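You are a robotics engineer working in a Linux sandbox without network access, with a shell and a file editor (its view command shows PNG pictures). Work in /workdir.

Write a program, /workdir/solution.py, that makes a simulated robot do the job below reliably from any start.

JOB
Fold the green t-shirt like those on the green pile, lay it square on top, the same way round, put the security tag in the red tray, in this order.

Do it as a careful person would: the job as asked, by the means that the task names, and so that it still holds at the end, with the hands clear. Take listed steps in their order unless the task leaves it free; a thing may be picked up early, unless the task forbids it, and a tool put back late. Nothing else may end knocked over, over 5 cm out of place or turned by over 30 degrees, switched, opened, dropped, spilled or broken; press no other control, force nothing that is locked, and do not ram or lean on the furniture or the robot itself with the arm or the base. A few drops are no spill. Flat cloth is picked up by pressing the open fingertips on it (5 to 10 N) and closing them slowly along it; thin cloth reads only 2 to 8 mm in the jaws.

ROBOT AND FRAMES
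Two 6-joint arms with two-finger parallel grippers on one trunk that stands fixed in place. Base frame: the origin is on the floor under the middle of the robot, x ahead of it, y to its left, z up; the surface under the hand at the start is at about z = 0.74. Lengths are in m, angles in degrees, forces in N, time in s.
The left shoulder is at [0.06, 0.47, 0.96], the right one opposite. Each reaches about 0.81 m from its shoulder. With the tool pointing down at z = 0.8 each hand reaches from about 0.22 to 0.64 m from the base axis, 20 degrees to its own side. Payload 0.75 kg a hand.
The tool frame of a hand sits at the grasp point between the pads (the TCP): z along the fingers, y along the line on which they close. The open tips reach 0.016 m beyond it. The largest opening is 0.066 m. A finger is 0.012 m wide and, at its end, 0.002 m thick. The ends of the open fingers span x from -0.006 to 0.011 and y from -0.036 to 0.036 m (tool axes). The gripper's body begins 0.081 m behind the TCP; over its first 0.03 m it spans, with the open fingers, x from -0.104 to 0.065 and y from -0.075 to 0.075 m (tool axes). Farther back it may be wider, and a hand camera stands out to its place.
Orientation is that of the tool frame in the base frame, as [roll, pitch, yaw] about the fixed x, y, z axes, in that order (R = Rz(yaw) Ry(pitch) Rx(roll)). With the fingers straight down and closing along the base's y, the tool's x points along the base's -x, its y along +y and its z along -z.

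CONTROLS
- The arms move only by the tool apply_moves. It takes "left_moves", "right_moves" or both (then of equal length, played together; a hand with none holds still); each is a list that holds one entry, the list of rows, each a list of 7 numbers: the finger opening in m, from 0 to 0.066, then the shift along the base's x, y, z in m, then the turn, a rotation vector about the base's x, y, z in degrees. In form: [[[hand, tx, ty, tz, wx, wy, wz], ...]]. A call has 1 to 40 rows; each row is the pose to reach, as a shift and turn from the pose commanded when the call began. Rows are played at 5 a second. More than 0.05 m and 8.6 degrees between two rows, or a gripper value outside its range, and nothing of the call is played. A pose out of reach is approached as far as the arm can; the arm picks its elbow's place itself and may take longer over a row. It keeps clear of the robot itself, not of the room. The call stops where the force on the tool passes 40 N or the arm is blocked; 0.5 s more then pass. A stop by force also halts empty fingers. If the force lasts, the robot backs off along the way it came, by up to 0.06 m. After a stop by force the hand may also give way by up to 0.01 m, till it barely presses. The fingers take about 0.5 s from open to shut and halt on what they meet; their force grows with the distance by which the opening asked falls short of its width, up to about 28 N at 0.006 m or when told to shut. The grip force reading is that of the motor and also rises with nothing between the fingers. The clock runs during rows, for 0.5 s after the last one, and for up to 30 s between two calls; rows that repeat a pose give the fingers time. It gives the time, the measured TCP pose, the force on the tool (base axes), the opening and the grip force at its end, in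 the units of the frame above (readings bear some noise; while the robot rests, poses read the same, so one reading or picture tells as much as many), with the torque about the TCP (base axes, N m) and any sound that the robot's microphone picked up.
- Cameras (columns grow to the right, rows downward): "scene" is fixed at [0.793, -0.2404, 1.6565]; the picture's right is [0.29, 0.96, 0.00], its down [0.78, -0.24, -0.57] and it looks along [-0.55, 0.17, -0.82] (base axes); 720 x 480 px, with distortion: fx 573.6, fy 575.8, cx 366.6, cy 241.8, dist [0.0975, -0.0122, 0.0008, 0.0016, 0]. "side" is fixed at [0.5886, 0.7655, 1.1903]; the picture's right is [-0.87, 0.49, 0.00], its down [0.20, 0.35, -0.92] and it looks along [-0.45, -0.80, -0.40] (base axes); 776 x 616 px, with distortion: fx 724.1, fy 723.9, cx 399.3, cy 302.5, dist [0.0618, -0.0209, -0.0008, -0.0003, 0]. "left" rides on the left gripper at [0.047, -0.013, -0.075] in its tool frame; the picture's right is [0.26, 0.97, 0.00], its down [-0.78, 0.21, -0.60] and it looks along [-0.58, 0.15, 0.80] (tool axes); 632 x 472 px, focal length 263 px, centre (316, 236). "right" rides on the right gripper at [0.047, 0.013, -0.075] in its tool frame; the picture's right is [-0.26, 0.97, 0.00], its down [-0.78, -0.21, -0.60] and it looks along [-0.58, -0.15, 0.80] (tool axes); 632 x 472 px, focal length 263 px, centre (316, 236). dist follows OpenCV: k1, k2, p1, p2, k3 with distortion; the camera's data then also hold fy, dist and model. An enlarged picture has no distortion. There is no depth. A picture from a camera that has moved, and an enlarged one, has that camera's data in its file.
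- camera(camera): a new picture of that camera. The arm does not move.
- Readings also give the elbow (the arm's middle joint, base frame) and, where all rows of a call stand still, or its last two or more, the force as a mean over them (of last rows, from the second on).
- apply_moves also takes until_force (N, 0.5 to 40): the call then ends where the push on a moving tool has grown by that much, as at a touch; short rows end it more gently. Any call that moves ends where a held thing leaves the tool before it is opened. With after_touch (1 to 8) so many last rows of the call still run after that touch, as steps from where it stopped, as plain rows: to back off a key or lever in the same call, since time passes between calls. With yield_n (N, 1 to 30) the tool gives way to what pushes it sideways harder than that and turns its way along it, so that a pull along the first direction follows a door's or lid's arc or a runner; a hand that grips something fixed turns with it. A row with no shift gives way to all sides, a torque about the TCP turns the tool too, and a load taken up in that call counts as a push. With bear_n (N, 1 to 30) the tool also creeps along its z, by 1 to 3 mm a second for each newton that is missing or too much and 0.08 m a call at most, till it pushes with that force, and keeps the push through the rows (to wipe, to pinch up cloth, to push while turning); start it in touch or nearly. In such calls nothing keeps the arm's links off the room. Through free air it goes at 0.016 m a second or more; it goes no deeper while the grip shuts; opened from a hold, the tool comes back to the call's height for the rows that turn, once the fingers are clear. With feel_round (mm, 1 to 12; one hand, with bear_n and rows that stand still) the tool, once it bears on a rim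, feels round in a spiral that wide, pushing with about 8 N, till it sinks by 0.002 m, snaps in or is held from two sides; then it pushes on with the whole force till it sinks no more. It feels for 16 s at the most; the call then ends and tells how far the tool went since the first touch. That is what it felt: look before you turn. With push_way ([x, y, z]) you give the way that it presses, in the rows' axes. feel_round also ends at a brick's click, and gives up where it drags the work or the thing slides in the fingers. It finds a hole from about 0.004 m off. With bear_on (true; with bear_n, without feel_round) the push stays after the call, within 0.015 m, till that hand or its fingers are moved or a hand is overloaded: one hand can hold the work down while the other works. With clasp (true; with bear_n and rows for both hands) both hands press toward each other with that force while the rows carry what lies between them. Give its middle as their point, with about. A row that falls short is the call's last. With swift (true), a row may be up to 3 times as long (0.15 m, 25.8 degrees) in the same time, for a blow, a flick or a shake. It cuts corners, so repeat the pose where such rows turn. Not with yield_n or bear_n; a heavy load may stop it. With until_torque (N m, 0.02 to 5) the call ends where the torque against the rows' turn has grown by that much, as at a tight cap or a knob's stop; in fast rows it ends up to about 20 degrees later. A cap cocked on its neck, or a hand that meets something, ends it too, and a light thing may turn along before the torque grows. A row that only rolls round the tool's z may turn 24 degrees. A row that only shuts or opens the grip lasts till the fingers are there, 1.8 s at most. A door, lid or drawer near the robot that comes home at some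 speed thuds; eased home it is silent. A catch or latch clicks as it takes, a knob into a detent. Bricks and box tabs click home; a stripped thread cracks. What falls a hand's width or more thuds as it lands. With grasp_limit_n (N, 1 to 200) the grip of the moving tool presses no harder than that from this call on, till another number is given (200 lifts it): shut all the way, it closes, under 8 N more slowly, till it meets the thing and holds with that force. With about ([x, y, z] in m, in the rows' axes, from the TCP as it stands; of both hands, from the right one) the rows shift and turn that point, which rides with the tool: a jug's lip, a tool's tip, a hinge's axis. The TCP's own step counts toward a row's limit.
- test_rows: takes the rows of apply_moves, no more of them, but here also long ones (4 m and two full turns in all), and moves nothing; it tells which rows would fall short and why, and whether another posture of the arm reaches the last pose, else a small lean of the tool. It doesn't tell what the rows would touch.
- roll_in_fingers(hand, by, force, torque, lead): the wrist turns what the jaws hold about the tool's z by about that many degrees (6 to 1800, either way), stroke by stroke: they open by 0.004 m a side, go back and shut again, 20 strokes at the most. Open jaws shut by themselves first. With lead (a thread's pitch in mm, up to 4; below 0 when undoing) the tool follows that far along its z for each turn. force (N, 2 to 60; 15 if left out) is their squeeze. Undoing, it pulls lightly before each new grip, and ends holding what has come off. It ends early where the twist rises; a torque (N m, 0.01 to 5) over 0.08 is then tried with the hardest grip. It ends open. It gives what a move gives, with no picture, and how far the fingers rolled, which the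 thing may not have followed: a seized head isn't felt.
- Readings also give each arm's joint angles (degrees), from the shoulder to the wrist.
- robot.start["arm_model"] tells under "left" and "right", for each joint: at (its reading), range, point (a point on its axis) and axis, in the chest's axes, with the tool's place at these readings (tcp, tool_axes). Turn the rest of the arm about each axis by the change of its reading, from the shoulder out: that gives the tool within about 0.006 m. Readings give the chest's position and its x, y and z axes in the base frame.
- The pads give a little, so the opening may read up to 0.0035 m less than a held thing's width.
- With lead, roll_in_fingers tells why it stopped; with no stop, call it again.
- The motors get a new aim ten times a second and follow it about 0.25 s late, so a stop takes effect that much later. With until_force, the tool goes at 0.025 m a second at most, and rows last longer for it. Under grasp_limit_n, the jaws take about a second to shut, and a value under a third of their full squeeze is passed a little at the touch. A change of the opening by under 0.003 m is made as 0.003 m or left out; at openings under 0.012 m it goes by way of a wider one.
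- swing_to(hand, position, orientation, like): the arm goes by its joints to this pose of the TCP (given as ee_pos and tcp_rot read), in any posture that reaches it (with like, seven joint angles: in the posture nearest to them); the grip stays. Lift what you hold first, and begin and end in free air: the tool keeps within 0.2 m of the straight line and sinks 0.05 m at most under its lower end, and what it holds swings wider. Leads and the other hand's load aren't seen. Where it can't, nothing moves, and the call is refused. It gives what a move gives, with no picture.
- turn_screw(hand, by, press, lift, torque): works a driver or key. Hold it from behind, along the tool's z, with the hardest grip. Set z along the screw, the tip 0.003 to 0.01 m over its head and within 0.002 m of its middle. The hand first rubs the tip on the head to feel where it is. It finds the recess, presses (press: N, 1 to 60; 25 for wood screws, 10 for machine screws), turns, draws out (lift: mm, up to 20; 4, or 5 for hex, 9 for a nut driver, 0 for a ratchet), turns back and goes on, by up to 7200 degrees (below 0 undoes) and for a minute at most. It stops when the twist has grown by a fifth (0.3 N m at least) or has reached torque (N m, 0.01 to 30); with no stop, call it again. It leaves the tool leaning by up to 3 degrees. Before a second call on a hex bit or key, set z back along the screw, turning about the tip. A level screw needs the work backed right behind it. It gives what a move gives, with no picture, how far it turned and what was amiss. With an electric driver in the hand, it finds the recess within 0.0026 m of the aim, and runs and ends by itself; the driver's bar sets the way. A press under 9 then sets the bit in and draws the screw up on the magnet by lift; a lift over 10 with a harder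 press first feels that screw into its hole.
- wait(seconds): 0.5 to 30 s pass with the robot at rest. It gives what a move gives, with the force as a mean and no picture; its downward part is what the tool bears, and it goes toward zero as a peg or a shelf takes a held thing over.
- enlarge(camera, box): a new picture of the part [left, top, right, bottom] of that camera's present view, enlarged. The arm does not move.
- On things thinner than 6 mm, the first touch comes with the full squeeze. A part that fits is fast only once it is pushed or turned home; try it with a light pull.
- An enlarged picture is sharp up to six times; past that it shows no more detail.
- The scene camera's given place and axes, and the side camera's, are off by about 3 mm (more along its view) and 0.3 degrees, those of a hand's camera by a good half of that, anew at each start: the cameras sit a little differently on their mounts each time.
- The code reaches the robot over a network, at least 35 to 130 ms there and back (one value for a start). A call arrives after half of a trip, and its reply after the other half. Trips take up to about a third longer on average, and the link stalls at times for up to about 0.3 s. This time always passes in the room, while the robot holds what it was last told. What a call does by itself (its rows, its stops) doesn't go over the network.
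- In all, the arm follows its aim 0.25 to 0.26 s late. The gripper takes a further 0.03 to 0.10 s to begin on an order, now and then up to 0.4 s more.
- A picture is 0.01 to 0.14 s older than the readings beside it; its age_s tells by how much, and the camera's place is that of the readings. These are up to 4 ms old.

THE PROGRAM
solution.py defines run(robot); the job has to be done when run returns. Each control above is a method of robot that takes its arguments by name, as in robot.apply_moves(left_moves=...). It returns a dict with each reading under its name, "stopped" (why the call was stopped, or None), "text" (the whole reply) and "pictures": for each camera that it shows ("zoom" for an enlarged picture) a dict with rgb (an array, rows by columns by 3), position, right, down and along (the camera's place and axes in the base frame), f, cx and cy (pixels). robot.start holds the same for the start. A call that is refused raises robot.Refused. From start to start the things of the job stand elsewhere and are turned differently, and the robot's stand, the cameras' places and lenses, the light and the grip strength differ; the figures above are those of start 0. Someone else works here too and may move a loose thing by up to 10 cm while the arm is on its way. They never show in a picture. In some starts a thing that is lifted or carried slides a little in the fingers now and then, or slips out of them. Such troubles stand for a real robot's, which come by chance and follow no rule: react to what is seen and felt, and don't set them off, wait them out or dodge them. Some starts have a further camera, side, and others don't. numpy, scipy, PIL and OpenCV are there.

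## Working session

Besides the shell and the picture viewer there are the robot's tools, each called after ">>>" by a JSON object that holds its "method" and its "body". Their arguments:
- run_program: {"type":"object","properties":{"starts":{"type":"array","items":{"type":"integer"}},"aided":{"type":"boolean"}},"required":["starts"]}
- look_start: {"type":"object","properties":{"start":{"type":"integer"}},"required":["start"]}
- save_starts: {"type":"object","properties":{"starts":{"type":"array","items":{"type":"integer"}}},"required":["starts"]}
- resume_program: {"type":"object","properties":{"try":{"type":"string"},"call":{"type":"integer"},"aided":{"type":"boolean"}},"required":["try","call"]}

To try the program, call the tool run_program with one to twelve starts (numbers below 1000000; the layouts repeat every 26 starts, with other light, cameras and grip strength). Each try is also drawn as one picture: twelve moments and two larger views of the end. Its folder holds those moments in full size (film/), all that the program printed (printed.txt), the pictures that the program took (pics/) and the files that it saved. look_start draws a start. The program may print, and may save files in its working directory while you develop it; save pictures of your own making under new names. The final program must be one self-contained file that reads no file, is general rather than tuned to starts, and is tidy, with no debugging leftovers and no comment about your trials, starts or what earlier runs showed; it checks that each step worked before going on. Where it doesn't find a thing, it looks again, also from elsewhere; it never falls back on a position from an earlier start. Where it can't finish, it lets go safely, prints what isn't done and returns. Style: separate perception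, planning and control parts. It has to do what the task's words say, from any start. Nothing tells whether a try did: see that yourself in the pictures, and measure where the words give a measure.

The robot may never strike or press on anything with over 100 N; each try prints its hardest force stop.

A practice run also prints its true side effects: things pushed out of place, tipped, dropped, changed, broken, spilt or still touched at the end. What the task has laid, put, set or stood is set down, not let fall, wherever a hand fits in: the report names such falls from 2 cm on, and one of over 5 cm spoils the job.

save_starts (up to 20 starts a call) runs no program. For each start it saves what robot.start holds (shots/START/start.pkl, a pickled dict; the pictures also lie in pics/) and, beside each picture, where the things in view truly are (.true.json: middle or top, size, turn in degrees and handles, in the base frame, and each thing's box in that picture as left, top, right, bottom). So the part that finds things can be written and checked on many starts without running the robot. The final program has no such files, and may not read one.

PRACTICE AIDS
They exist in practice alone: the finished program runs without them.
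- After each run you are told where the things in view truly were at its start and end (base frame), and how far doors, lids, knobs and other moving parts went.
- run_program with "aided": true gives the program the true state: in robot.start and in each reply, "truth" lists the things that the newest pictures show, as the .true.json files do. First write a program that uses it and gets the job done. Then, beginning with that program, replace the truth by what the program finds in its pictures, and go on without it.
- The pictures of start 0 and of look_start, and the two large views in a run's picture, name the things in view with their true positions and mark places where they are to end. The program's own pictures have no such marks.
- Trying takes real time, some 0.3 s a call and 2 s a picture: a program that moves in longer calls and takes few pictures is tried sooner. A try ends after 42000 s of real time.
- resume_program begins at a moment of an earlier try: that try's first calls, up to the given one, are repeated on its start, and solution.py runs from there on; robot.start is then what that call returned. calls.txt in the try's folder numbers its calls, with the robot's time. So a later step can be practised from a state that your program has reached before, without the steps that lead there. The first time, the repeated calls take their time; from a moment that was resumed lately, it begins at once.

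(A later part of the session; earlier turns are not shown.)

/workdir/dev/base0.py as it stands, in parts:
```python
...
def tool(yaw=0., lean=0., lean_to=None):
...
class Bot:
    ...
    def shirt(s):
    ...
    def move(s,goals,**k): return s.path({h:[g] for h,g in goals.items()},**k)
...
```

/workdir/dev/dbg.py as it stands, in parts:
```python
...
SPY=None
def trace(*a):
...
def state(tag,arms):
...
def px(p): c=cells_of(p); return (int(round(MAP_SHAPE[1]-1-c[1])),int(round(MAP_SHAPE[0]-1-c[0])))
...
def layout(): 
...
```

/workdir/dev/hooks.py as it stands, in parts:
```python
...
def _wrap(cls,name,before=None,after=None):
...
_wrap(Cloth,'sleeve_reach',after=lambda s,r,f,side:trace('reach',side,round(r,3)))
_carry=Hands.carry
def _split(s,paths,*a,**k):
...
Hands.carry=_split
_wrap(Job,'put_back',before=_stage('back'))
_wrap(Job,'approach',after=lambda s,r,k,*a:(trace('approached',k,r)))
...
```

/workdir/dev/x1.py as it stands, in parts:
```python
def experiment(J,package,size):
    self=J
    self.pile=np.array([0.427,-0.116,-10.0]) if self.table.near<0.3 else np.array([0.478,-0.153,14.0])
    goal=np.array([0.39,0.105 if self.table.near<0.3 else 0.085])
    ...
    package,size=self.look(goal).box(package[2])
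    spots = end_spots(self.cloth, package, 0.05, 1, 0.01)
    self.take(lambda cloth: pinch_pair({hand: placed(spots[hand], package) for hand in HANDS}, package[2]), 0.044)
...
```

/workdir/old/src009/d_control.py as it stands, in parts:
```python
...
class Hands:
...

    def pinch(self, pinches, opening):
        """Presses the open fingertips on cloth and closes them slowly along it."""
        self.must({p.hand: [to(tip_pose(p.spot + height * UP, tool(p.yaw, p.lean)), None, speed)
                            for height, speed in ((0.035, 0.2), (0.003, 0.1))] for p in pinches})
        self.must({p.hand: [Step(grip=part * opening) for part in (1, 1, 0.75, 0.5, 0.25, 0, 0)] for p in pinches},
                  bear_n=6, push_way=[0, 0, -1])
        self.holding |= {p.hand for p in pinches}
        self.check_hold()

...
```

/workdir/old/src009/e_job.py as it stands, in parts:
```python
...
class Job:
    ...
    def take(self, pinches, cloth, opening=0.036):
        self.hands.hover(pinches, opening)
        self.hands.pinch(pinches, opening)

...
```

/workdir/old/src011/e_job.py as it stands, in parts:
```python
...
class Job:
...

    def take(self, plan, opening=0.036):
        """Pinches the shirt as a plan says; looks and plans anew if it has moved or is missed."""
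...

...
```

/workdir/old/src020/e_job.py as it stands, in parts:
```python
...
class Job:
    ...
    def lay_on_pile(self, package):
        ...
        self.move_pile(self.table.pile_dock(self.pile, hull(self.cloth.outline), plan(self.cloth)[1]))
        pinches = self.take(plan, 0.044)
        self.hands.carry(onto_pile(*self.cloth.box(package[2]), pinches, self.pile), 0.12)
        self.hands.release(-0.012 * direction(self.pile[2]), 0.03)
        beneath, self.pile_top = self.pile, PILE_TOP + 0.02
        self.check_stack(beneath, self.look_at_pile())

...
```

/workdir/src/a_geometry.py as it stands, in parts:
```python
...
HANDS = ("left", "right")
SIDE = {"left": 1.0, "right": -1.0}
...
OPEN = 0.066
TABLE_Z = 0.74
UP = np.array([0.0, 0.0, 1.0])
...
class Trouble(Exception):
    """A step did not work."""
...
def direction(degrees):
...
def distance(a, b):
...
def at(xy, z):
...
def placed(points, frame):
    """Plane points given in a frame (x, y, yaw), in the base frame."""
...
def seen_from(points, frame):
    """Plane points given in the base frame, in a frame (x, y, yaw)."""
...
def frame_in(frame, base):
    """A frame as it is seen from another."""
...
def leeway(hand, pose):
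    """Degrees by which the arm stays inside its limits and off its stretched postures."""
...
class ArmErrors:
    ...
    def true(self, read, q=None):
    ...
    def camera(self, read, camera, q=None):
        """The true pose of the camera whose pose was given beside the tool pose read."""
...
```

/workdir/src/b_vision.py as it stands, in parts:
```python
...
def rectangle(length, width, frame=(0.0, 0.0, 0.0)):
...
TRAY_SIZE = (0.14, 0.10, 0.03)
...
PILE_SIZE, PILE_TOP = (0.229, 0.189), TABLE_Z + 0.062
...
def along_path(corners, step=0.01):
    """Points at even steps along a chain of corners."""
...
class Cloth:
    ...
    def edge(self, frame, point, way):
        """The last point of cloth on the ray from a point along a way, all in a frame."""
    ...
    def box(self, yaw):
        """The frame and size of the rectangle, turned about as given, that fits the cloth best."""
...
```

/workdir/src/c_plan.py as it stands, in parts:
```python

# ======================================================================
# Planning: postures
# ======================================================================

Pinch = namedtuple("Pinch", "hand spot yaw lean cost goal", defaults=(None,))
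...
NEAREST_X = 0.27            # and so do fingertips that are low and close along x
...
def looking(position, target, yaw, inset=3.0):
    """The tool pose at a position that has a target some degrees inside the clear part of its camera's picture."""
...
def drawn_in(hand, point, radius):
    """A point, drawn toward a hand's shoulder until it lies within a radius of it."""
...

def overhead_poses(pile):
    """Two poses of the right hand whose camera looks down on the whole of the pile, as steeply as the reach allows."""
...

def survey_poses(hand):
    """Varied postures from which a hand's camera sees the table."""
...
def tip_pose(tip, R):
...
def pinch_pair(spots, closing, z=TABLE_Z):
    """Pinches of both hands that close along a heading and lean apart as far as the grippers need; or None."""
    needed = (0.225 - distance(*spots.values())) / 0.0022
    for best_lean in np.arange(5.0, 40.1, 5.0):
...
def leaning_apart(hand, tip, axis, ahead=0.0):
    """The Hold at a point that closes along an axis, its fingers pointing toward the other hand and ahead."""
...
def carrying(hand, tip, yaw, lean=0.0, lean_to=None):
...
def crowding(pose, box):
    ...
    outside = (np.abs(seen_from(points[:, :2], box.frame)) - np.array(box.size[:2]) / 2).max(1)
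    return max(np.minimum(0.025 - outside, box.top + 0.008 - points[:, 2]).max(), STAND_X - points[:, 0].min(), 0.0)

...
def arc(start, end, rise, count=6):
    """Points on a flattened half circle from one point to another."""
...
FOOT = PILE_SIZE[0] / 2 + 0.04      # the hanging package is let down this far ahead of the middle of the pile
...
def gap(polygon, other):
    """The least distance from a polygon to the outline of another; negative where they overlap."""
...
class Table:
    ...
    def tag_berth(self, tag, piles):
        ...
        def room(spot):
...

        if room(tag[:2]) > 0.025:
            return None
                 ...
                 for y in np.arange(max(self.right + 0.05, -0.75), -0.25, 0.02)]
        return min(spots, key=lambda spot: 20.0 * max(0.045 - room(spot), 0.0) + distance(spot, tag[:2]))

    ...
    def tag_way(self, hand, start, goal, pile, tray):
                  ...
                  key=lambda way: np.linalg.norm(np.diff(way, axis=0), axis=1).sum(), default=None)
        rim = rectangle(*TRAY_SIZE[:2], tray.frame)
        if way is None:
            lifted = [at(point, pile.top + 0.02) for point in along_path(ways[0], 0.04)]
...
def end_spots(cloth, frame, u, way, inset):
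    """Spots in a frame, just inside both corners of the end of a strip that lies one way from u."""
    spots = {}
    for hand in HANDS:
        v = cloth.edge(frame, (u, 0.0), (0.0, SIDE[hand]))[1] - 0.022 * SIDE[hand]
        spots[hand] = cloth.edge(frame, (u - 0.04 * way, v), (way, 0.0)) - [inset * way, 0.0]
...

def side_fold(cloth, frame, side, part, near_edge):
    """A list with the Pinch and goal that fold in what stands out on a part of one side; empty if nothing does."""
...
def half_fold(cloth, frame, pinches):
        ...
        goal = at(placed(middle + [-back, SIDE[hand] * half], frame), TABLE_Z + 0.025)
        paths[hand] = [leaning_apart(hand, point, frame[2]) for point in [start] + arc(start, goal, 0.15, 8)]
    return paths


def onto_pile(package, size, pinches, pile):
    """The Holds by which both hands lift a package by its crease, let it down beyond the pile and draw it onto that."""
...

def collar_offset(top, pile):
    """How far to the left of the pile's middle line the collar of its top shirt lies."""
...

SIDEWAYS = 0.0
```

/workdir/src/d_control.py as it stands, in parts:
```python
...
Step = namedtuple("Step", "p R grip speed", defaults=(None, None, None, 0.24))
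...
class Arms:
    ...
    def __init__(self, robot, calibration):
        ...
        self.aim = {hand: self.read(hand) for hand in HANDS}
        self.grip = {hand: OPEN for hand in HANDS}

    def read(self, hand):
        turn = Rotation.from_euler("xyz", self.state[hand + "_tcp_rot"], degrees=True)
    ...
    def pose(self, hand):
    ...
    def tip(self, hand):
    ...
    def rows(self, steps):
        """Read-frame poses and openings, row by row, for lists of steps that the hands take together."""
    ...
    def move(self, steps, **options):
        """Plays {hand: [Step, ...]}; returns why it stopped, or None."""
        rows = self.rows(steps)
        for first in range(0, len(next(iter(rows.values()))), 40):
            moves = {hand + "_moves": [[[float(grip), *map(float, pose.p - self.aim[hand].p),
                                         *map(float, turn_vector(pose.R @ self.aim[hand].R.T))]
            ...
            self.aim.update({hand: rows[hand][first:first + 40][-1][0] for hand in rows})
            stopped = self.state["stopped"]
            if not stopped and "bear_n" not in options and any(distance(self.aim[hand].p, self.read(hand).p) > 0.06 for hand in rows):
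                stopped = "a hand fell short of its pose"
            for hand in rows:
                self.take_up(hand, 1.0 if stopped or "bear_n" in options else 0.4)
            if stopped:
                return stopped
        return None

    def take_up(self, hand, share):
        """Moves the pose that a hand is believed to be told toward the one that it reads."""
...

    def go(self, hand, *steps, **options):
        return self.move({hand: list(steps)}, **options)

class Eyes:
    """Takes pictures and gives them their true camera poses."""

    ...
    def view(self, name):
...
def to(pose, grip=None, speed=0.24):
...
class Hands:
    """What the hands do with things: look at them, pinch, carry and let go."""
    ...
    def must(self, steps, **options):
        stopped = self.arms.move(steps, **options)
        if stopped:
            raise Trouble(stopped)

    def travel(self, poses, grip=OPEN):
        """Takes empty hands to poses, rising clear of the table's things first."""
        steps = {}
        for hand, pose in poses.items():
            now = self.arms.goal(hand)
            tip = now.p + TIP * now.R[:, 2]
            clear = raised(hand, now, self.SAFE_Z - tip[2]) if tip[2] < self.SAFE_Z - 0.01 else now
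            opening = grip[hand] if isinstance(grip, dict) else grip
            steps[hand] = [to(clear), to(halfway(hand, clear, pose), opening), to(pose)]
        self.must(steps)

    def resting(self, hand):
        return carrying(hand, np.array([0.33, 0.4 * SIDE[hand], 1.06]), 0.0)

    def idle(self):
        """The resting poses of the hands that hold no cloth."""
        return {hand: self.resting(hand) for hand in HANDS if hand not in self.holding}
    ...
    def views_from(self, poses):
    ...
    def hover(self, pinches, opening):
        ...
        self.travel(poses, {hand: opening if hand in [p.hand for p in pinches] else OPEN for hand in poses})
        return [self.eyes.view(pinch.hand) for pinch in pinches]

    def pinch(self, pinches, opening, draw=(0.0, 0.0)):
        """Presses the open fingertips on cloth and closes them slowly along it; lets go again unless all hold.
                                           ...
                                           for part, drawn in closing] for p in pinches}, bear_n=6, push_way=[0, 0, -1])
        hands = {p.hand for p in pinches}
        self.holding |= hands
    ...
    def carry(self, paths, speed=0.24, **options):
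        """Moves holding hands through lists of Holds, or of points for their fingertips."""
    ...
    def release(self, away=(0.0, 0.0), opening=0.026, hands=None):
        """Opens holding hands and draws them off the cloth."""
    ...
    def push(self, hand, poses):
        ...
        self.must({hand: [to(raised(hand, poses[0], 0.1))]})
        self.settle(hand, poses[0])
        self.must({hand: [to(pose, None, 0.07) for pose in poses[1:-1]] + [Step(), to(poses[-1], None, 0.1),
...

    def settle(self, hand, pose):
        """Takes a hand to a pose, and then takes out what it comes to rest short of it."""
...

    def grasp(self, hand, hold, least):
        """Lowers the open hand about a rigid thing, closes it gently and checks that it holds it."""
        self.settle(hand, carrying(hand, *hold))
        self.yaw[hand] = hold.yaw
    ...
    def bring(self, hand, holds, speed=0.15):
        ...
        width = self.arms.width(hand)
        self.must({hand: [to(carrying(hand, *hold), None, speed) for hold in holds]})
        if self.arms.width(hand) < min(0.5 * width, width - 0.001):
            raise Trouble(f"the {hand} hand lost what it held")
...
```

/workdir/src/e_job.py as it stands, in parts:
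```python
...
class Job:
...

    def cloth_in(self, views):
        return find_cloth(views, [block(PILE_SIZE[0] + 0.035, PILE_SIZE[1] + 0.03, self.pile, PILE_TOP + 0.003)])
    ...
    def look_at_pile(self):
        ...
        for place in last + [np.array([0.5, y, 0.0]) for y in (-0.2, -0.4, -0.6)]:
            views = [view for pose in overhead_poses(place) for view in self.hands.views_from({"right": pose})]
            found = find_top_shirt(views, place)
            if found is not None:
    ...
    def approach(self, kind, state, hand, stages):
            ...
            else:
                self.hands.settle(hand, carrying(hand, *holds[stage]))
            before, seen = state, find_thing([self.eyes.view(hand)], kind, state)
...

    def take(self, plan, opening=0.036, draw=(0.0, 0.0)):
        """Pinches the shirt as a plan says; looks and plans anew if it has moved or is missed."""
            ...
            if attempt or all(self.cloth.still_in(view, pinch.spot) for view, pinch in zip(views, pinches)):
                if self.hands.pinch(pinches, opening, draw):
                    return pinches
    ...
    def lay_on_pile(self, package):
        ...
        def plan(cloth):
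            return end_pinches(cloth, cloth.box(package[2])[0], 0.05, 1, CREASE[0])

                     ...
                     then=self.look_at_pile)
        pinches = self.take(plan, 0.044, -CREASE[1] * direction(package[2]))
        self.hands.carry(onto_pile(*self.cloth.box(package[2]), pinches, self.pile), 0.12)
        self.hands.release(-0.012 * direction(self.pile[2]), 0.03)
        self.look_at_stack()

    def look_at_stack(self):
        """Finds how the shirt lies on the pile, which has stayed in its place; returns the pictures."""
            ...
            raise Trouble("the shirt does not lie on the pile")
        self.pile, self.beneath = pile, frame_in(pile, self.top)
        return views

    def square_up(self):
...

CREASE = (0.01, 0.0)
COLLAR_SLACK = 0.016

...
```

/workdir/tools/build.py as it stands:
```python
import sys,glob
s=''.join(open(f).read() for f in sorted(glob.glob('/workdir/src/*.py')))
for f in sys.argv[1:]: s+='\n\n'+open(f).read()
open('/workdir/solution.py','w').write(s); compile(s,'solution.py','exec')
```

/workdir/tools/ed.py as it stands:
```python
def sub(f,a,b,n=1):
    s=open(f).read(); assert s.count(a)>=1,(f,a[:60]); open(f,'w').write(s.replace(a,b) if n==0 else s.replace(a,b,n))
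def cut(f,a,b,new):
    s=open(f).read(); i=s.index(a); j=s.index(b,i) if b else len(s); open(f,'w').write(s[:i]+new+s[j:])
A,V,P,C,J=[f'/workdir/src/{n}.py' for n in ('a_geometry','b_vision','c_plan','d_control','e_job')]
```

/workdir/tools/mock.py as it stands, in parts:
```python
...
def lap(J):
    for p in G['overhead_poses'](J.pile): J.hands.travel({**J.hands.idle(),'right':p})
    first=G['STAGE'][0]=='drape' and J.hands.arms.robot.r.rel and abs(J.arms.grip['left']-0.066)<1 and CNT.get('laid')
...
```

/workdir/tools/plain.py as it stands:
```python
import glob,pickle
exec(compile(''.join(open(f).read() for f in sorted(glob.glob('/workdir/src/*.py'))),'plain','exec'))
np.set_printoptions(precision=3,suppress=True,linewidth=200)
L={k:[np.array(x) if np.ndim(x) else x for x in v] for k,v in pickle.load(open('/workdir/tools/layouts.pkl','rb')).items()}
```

View /workdir/view/a.png

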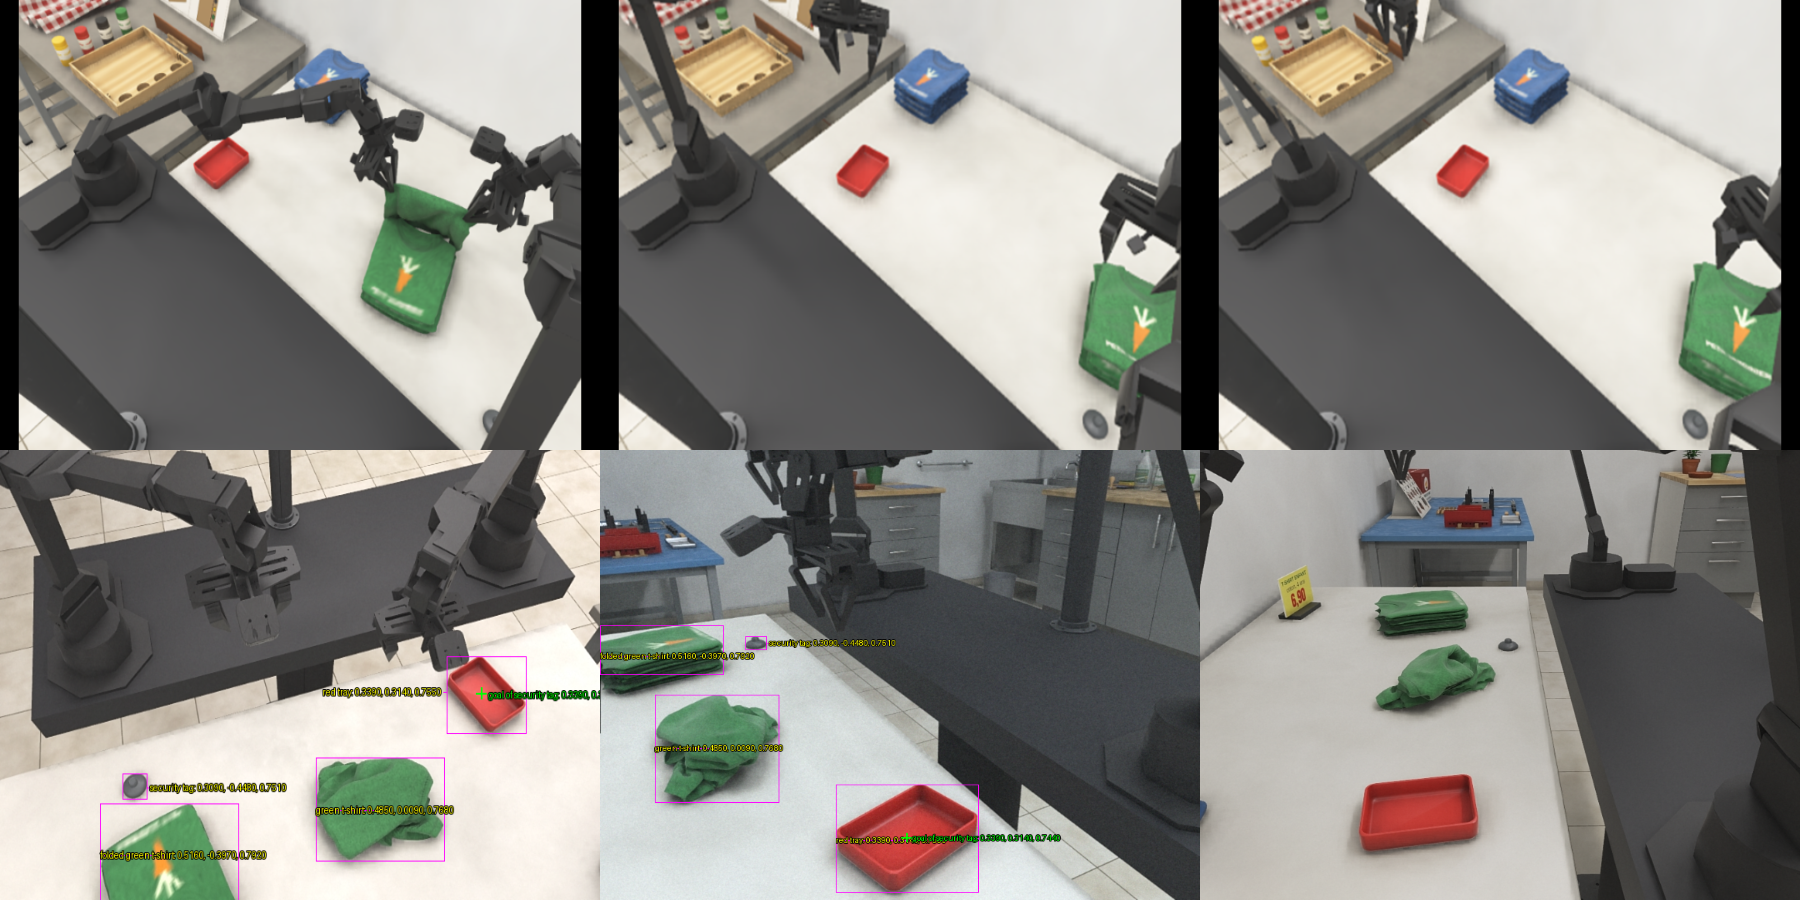

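```bash
cd /workdir && cp -r src old/src021 && cat > /tmp/e.py <<'E'
exec(open('/workdir/tools/ed.py').read())
# ---- control
cut(C,'''            stopped = self.state["stopped"]
''','''    def take_up''','''            stopped = self.state["stopped"]
            for hand in rows:
                self.take_up(hand, 1.0 if stopped or "bear_n" in options else 0.0 if "short by" in self.state["text"] else 0.4)
            if stopped:
                return stopped
        return None

''')
cut(C,'''    def go(self, hand''','''
class Eyes''','''    def force(self, hand):
        return float(np.linalg.norm(self.state[hand + "_wrist_force"]))

''')
sub(C,'''        rows = self.rows(steps)
        for first in''','''        rows = self.rows(steps)
        self.wish.update({hand: rows[hand][-1][0] for hand in rows})
        for first in''')
sub(C,'''        self.grip = {hand: OPEN for hand in HANDS}

    def read''','''        self.wish = dict(self.aim)
        self.grip = {hand: OPEN for hand in HANDS}

    def read''')
sub(C,'''    def take_up(self, hand, share):''','''    def miss(self, hand):
        return distance(self.wish[hand].p, self.read(hand).p)

    def correct(self, hands):
        """Takes out what some hands have come to rest short of their last poses."""
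        for hand in hands:
            self.take_up(hand, 1.0)
        return self.move({hand: [to(self.calibration.arms[hand].true(self.wish[hand])), Step()] for hand in hands})

    def take_up(self, hand, share):''')
sub(C,'''        stopped = self.arms.move(steps, **options)
        if stopped:
            raise Trouble(stopped)
''','''        stopped = self.arms.move(steps, **options)
        if stopped:
            raise Trouble(stopped)
        if "bear_n" not in options and self.settle(steps, 0.045) > 0.06:
            raise Trouble("a hand fell short of its pose")

    def settle(self, hands, within=0.002):
        """Corrects hands that rest farther than so much off their poses and press on nothing; returns the miss left."""
        for _ in range(2):
            off = [hand for hand in hands if self.arms.miss(hand) > within and self.arms.force(hand) < 22.0]
            stopped = off and self.arms.correct(off)
            if stopped:
                raise Trouble(stopped)
        return max(self.arms.miss(hand) for hand in hands)

    def place(self, hand, pose):
        """Takes a hand exactly to a pose."""
        self.must({hand: [to(pose, None, 0.12), Step()]})
        self.settle([hand])
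''')
cut(C,'''    def settle(self, hand, pose):''','''    def grasp(''','')
sub(C,'self.settle(hand, poses[0])','self.place(hand, poses[0])')
sub(C,'self.settle(hand, carrying(hand, *hold))','self.place(hand, carrying(hand, *hold))')
sub(J,'self.hands.settle(hand, carrying','self.hands.place(hand, carrying')
sub(C,'''        self.must({hand: [to(carrying(hand, *hold), None, speed) for hold in holds]})
''','''        self.place(hand, carrying(hand, *holds[0]))
        self.must({hand: [to(carrying(hand, *hold), None, speed) for hold in holds[1:]]})
''')
cut(C,'''    def pinch(self''','''        hands = {p.hand''','''    def pinch(self, pinches, opening):
        """Presses the open fingertips on cloth and closes them slowly along it; lets go again unless all hold."""
        self.must({p.hand: [to(tip_pose(p.spot + height * UP, tool(p.yaw, p.lean)), None, speed)
                            for height, speed in ((0.035, 0.2), (0.003, 0.1))] for p in pinches})
        stopped = self.arms.move({p.hand: [Step(grip=part * opening) for part in (1, 1, 0.75, 0.5, 0.25, 0, 0)] for p in pinches},
                                 bear_n=6, push_way=[0, 0, -1])
''')
sub(C,'''        return [self.eyes.view(pinch.hand) for pinch in pinches]''','''        self.settle([pinch.hand for pinch in pinches], 0.012)
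        return [self.eyes.view(pinch.hand) for pinch in pinches]''')
sub(J,'def take(self, plan, opening=0.036, draw=(0.0, 0.0)):','def take(self, plan, opening=0.036):')
sub(J,'pinch(pinches, opening, draw)','pinch(pinches, opening)')
# ---- plan
sub(P,'needed = (0.225 - distance','needed = (0.238 - distance')
sub(P,'box.top + 0.008 - points','box.top + 0.02 - points')
sub(P,'20.0 * max(0.045 - room(spot), 0.0)','20.0 * max(0.065 - room(spot), 0.0)')
cut(P,'''        rim = rectangle(*TRAY_SIZE[:2], tray.frame)
        if way is None''','''

# ======================================================================
# Planning: how''','''        points, z = along_path(ways[0] if way is None else way, 0.04), TABLE_Z + 0.028
        if gap(rectangle(*TRAY_SIZE[:2], tray.frame), points) < 0.05:
            z = tray.top + 0.021
        if way is None:
            z = pile.top + 0.02
        return [at(start, TABLE_Z + 0.003)] + [at(point, z) for point in points] + [at(goal, TABLE_Z + 0.009)]
''')
cut(P,'''    spots = {}
    for hand in HANDS:
        v = cloth.edge''','''def side_fold''','''    sides = {hand: cloth.edge(frame, (u, 0.0), (0.0, SIDE[hand]))[1] for hand in HANDS}
    margin = np.clip((sides["left"] - sides["right"] - 0.145) / 2, 0.015, 0.024)
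    return {hand: cloth.edge(frame, (u - 0.04 * way, sides[hand] - margin * SIDE[hand]), (way, 0.0)) - [inset * way, 0.0]
            for hand in HANDS}


''')
sub(P,'''        paths[hand] = [leaning_apart(hand, point, frame[2]) for point in [start] + arc(start, goal, 0.15, 8)]
''','''        paths[hand] = [leaning_apart(hand, point, frame[2], -12.0 if point[0] < NEAREST_X + 0.05 else 0.0)
                       for point in [start] + arc(start, goal, 0.15, 8)]
''')
cut(P,'def onto_pile(','def collar_offset','''class Transfer:
    """The Holds by which both hands lift a package by its crease and draw it onto the pile from beyond."""

    def __init__(self, package, size, pinches):
        left, right = (seen_from(pinch.spot[:2], package) for pinch in pinches)
        (self.u, self.v), (self.skew, self.half) = (left + right) / 2, (left - right) / 2
        self.package, self.length = package, size[0] / 2 + self.u
        self.high = PILE_TOP + self.length + 0.025

    def holds(self, stages):
        """Each stage gives a frame, the place of the hands along it, their height, and how far the held end is turned over."""
        def hold(hand, frame, u, z, over, ahead=0.0, slack=0.0, toe=0.0):
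            along, above = SIDE[hand] * self.skew * direction(over)
            h = leaning_apart(hand, at(placed([u + along, self.v + SIDE[hand] * (self.half - slack)], frame), z + above), frame[2], ahead)
            return h._replace(yaw=h.yaw + SIDE[hand] * toe)

        return {hand: [hold(hand, *stage) for stage in stages] for hand in HANDS}

    def lift(self, pile):
        back = self.u - 0.3 * self.length
        between = np.r_[(placed([back, 0.0], self.package) + placed([FOOT, 0.0], pile)) / 2, (self.package[2] + pile[2]) / 2]
        return self.holds([(self.package, self.u - part * self.length, TABLE_Z + rise * self.length, over)
                           for part, rise, over in ((0.02, 0.2, 30), (0.15, 0.65, 70), (0.4, 1.0, 90))]
                          + [(self.package, back, self.high, 90), (between, 0.0, self.high, 90), (pile, FOOT, self.high, 90)])

    def lay(self, pile):
        low, end = TABLE_Z + self.length + 0.005, PILE_SIZE[0] / 2 - self.length - 0.003
        return self.holds([(pile, *stage) for stage in (
            (FOOT, low, 90), (0.05, low - 0.005, 110), (-0.03, PILE_TOP + 0.1, 125),
            (end + 0.012, PILE_TOP + 0.04, 160), (end, PILE_TOP + 0.012, 180))])


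''')
sub(P,'''

SIDEWAYS = 0.0''','')
sub(J,'0.05, 1, CREASE[0])','0.05, 1, 0.01)')
cut(J,'''        pinches = self.take(plan, 0.044, -CREASE''','''        self.hands.release(-0.012 * direction(self.pile''','''        pinches = self.take(plan, 0.044)
        transfer = Transfer(*self.cloth.box(package[2]), pinches)
        self.hands.carry(transfer.lift(self.pile), 0.12)
        self.drape(transfer)
''')
sub(J,'''    def look_at_stack(self):''','''    def drape(self, transfer):
        self.hands.settle(HANDS, 0.004)
        self.hands.carry(transfer.lay(self.pile), 0.12)

    def look_at_stack(self):''')
sub(J,'CREASE = (0.01, 0.0)\n','')
H='/workdir/dev/hooks.py'
cut(H,'_carry=Hands.carry',"_wrap(Job,'put_back'",'''_wrap(Arms,'correct',before=lambda s,hs:[trace('FAR',h,np.round(s.read(h).p-s.wish[h].p,3),np.round(s.wish[h].p,2)) for h in hs if s.miss(h)>0.045])
def peek(J):
    for n in ('scene','right'):
        J.eyes.robot.camera(camera=n)
        if any(t['name']=='green t-shirt' for t in SPY.truth): break
    t=SPY.shirt(); q=lambda p:np.round(1000*np.r_[seen_from(p[:2],J.pile),np.array(p[2:])-PILE_TOP]).astype(int).tolist()
    return dict(hands=[q(J.arms.tip(h)) for h in HANDS],neck=q(t['neck']),own=[q(c) for c in t['own_corners']],corners=[q(c) for c in t['corners']],top=t['top_z'])
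''')
open('/workdir/dev/v22.py','w').write('''_drape=Job.drape
def _many(J,T):
    pile=J.pile; L=T.length; P=PILE_TOP; low=TABLE_Z+L+0.005; end=PILE_SIZE[0]/2-L-0.003
    tail=[(end+0.012,P+0.04,160),(end,P+0.014,180)]
    base=[(FOOT,T.high,90),(FOOT,low,90),(0.05,low-0.005,110),(-0.03,P+0.1,125)]
    V={'base':(base,0.12),
       'higher':([(FOOT,T.high,90),(0.14,P+L-0.025,90),(0.05,P+L-0.045,110),(-0.03,P+0.115,125)],0.12),
       'ontop':([(0.125,T.high,90),(0.115,P+L-0.01,90),(0.04,P+L-0.035,110),(-0.04,P+0.125,125)],0.12),
       'slack':([s+(0.0,0.014) for s in base],0.12),
       'toe':([s+(0.0,0.006,25.0) for s in base],0.12),
       'ahead':([(s[0]+0.025*(i<2),*s[1:],28.0) for i,s in enumerate(base)],0.12),
       'fast':([(FOOT,T.high,90),(0.1,P+L-0.03,100),(0.0,P+0.12,120)],0.245)}
    names=list(V); k=layout()%len(names)
    for name in names[k:]+names[:k]:
        st,speed=V[name]; st=[(pile,*s) for s in st+tail]
        J.hands.carry(T.holds(st[:1]),0.12); J.hands.settle(HANDS,0.004); a=peek(J)
        J.hands.carry(T.holds(st[1:]),speed); trace('LAY',dict(name=name,hang=a,laid=peek(J)))
        J.hands.carry(T.holds([(pile,*s) for s in ((-0.07,P+0.08,150),(0.0,P+0.17,120),(0.1,T.high,90))]),0.16)
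    J.hands.carry(T.holds([(pile,FOOT,T.high,90)]),0.12); _drape(J,T)
Job.drape=_many
''')
E
python3 /tmp/e.py; python3 tools/tagways.py | grep -o "^[0-9]* \|lw[-0-9]* c[0-9]* z[.0-9]*" | tr '\n' ' '; grep -n "def looking" -A6 src/c_plan.py | head -3
```

```text
0  lw14 c5 z.77 lw14 c0 z.79 1  lw15 c0 z.77 lw14 c0 z.77 lw14 c0 z.79 2  lw17 c0 z.77 lw15 c0 z.77 lw15 c0 z.79 3  lw5 c0 z.77 lw6 c0 z.77 lw14 c0 z.79 5  lw15 c0 z.77 lw13 c0 z.77 lw14 c0 z.79 7  lw16 c3 z.77 lw15 c3 z.77 lw14 c0 z.79 8  lw19 c0 z.77 lw11 c0 z.77 lw18 c2 z.79 9  lw17 c0 z.77 lw14 c0 z.79 10  lw7 c13 z.77 lw13 c3 z.77 lw14 c0 z.79 11  lw17 c0 z.77 lw15 c0 z.77 lw15 c0 z.79 12  lw17 c0 z.85 lw10 c0 z.85 lw10 c0 z.79 13  lw12 c0 z.77 lw14 c0 z.79 14  lw14 c0 z.77 lw13 c0 z.77 lw14 c0 z.79 15  lw16 c0 z.77 lw10 c0 z.77 lw10 c0 z.79 16  lw17 c0 z.77 lw4 c0 z.85 lw26 c0 z.79 17  lw18 c0 z.77 lw16 c0 z.77 lw15 c0 z.79 18  lw3 c1 z.77 lw4 c0 z.77 lw14 c0 z.79 19  lw15 c0 z.77 lw13 c0 z.77 lw14 c0 z.79 20  lw18 c0 z.77 lw15 c0 z.77 lw15 c0 z.79 21  lw15 c0 z.77 lw13 c0 z.77 lw14 c0 z.79 22  lw7 c0 z.77 lw20 c0 z.77 lw14 c0 z.79 23  lw10 c0 z.79 24  lw15 c22 z.85 lw14 c0 z.79 25  lw7 c5 z.77 lw14 c0 z.77 lw14 c0 z.79 19:def looking(position, target, yaw, inset=3.0):
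20-    """The tool pose at a position that has a target some degrees inside the clear part of its camera's picture."""
21-    sight = np.asarray(target) - position
```

```bash
cd /workdir && cat > /tmp/e.py <<'E'
exec(open('/workdir/tools/ed.py').read())
sub(P,'if room(tag[:2]) > 0.025:','if room(tag[:2]) > 0.045:')
cut(P,'def overhead_poses','def survey_poses','''def overhead_poses(pile, along):
    """Two poses of the right hand whose camera looks down across the pile, as steeply as the reach allows."""
    left, right = (at(placed([along, aside], pile), 1.11) for aside in (0.04, -0.08))
    for radius in np.arange(0.54, 0.37, -0.02):
        shift = min((drawn_in("right", point, radius) - point for point in (left, right)), key=lambda shift: shift[0])
        poses = [looking(point + shift, at(placed([along, 0.0], pile), PILE_TOP), pile[2] + 15.0, 4.0) for point in (left, right)]
        if min(leeway("right", pose) for pose in poses) > 4.0:
            break
    return poses


''')
sub(J,'''            views = [view for pose in overhead_poses(place) for view in self.hands.views_from({"right": pose})]
''','''            views = self.views_over(place, -0.035)
''')
sub(J,'''    def cloth_in(self''','''    def views_over(self, pile, along):
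        return [view for pose in overhead_poses(pile, along) for view in self.hands.views_from({"right": pose})]

    def cloth_in(self''')
sub(J,'''        self.pile, self.beneath = pile, frame_in(pile, self.top)
        return views
''','''        self.pile, self.beneath = pile, frame_in(pile, self.top)
        return views + self.views_over(pile, 0.06)
''')
sub('/workdir/tools/mock.py',"G['overhead_poses'](J.pile)","G['overhead_poses'](J.pile,-0.035)")
E
python3 /tmp/e.py; cat > /tmp/t1.py <<'E'
exec(open('/workdir/tools/plain.py').read())
piles=[v[2] for v in L.values()][::2]+[np.array([0.412,y,yaw]) for y in (-0.22,-0.13) for yaw in (0,20)]
cR=np.array([[-0.26,0.97,0],[-0.78,-0.21,-0.6],[-0.58,-0.15,0.8]]).T
for pile in piles:
  o=[]
  for al in(-0.035,0.06):
    for p in overhead_poses(pile,al):
        c=p.p+p.R@[0.047,0.013,-0.075]; l=(np.array([at(q,0.82) for q in placed([(al-0.09,.11),(al-0.09,-.11),(al+0.08,.11),(al+0.08,-.11)],pile)])-c)@(p.R@cR); px=l[:,:2]/l[:,2:]*263+[316,236]
        o.append(f"{leeway('right',p):.0f} {np.round(100*seen_from(c[:2],pile)).astype(int)} v{px[:,1].astype(int)}")
  print(pile,*o)
E
python3 /tmp/t1.py; python3 tools/tagways.py | grep -o "^[0-9]* \|c[0-9][0-9] " | tr '\n' ' '
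```

```text
[ 0.511 -0.396 13.   ] 12 [-8  5] v[ 12  16 172 164] 6 [ -8 -10] v[ 19  10 161 172] 18 [-4  6] v[ 16  18 171 160] 12 [-4 -8] v[ 19  16 159 171]
[ 0.546 -0.501 11.   ] 25 [-12   7] v[ 15  17 172 160] 13 [-12  -8] v[ 18  14 161 171] 26 [-6  8] v[ 19  19 170 157] 10 [-6 -7] v[ 19  19 159 169]
[  0.423  -0.181 -11.   ] 12 [-10   2] v[ 14  14 169 166] 36 [-10 -13] v[ 20  13 156 172] 10 [-3  0] v[ 15  15 168 166] 36 [ -3 -15] v[ 21  15 154 172]
[ 0.58  -0.386 -5.   ] 15 [-13   3] v[ 16  16 169 164] 23 [-13 -12] v[ 20  16 156 172] 7 [-7  2] v[ 20  19 166 162] 22 [ -7 -12] v[ 21  21 153 170]
[ 0.495 -0.468 14.   ] 20 [-9  6] v[ 12  16 172 164] 7 [-9 -9] v[ 18  11 161 172] 26 [-5  8] v[ 17  18 171 159] 15 [-5 -7] v[ 19  17 160 170]
[ 0.49  -0.313 18.044] 10 [-8  5] v[ 12  16 172 164] 9 [ -8 -10] v[ 19  10 161 172] 12 [-3  6] v[ 15  17 171 161] 12 [-3 -9] v[ 19  15 159 171]
[  0.571  -0.382 -18.318] 14 [-13   2] v[ 16  16 168 165] 31 [-13 -13] v[ 20  16 155 172] 20 [-8  0] v[ 21  20 163 163] 35 [ -8 -15] v[ 22  24 149 170]
[ 0.449 -0.368 31.968] 20 [-8  5] v[ 12  16 172 164] 7 [ -8 -10] v[ 19  10 161 172] 20 [-1  7] v[ 13  17 172 162] 5 [-1 -8] v[ 18  13 161 172]
[ 0.504 -0.589 14.   ] 29 [-11   8] v[ 14  17 172 160] 8 [-11  -7] v[ 17  13 162 171] 33 [-6 10] v[ 19  20 171 156] 13 [-6 -5] v[ 19  18 161 168]
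[  0.57   -0.501 -19.   ] 11 [-11   4] v[ 14  16 170 164] 20 [-11 -11] v[ 19  13 158 172] 19 [-8  2] v[ 20  20 166 161] 27 [ -8 -13] v[ 22  22 152 170]
[  0.584  -0.429 -11.   ] 15 [-13   3] v[ 16  16 169 164] 24 [-13 -12] v[ 20  16 156 172] 6 [-7  2] v[ 19  19 166 162] 23 [ -7 -12] v[ 21  21 153 170]
[ 0.587 -0.643 15.   ] 41 [-17  13] v[ 22  21 171 152] 18 [-17  -2] v[ 19  19 163 165] 44 [-11  14] v[ 29  24 168 147] 22 [-11   0] v[ 25  24 160 160]
[ 0.412 -0.22   0.   ] 5 [-8  5] v[ 12  16 172 164] 25 [ -8 -10] v[ 19  10 161 172] 13 [-3  2] v[ 15  16 169 165] 30 [ -3 -13] v[ 20  15 156 172]
[ 0.412 -0.22  20.   ] 10 [-8  5] v[ 12  16 172 164] 17 [ -8 -10] v[ 19  10 161 172] 14 [-3  4] v[ 15  16 170 164] 21 [ -3 -11] v[ 19  15 157 172]
[ 0.412 -0.13   0.   ] 8 [-11   2] v[ 14  15 169 166] 34 [-11 -13] v[ 20  13 156 172] 5 [-4  0] v[ 16  16 167 166] 35 [ -4 -15] v[ 21  17 153 172]
[ 0.412 -0.13  20.   ] 4 [-10   4] v[ 13  15 171 165] 22 [-10 -11] v[ 19  12 159 172] 10 [-5  2] v[ 17  17 167 164] 26 [ -5 -13] v[ 21  18 154 171]
0  1  2  3  5  7  8  9  10  c13  11  12  13  14  15  16  17  18  19  20  21  22  23  24  c14  25  
```

```bash
cd /workdir && for s in 53 54 60 64 72 75 76; do echo -n "$s: "; grep -h "JUDGE drape\|JUDGE square" runs/021_start$s/trace.txt | grep -o "neck \[[^]]*\]" | tr '\n' ' '; grep -h STACK runs/021_start$s/trace.txt | head -3 | grep -o "collar [-.0-9]*" | tr '\n' ' '; echo; done; sed -i 's/^COLLAR_SLACK = 0.016/COLLAR_SLACK = 0.021/' src/e_job.py; python3 tools/build.py dev/top.py dev/dbg.py dev/hooks.py dev/v22.py; for s in 8 17 ; do (OMP_NUM_THREADS=1 python3 tools/mock.py $s 2>&1 | tail -8 | cut -c1-150 | sed "s/^/$s: /") & done; wait; grep -h "LAY\|Trace\|LETGO" /tmp/mock/8/trace.txt | cut -c1-200 | head -3
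```

```text
53: neck [119, -30] neck [119, -30] neck [119, -30] collar -0.033 collar -0.033 collar -0.036 
54: neck [91, 17] neck [88, 5] collar 0.023 collar -0.007 collar -0.007 
60: neck [95, -14] neck [97, -7] collar -0.023 collar -0.005 collar -0.005 
64: neck [106, -14] neck [108, -10] neck [110, -3] collar -0.017 collar -0.016 collar -0.008 
72: neck [121, -16] neck [121, -15] neck [121, -15] collar -0.023 collar -0.023 collar -0.023 
75: neck [111, -19] neck [111, -13] collar -0.017 collar -0.012 collar -0.012 
76: neck [121, -11] neck [120, -11] neck [120, -11] collar -0.02 collar -0.021 collar -0.021 
8: ok 394.8
17: reach side left [ 0.59 -0.03  0.76] [(12, -3)]
17: reach side left [ 0.59 -0.05  0.86] [(1, -3), (2, -3), (3, -4)]
17: reach half left [0.56 0.18 1.12] [(3, -3)]
17: ok 484.4000000000002
[172 250s 17r] LAY {'name': 'higher', 'hang': {'hands': [[154, 73, 236], [154, -72, 237]], 'neck': [188, 383, -33], 'own': [[170, 301, -60], [103, 370, -61], [227, 405, -61], [195, 372, -26]], 'corner
[177 258s 17r] LAY {'name': 'ontop', 'hang': {'hands': [[125, 73, 236], [125, -72, 237]], 'neck': [188, 383, -33], 'own': [[170, 301, -60], [103, 370, -61], [227, 405, -61], [195, 372, -26]], 'corners
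[182 267s 17r] LAY {'name': 'slack', 'hang': {'hands': [[155, 58, 236], [154, -59, 237]], 'neck': [188, 383, -33], 'own': [[170, 301, -60], [103, 370, -61], [227, 405, -61], [195, 372, -26]], 'corners
```

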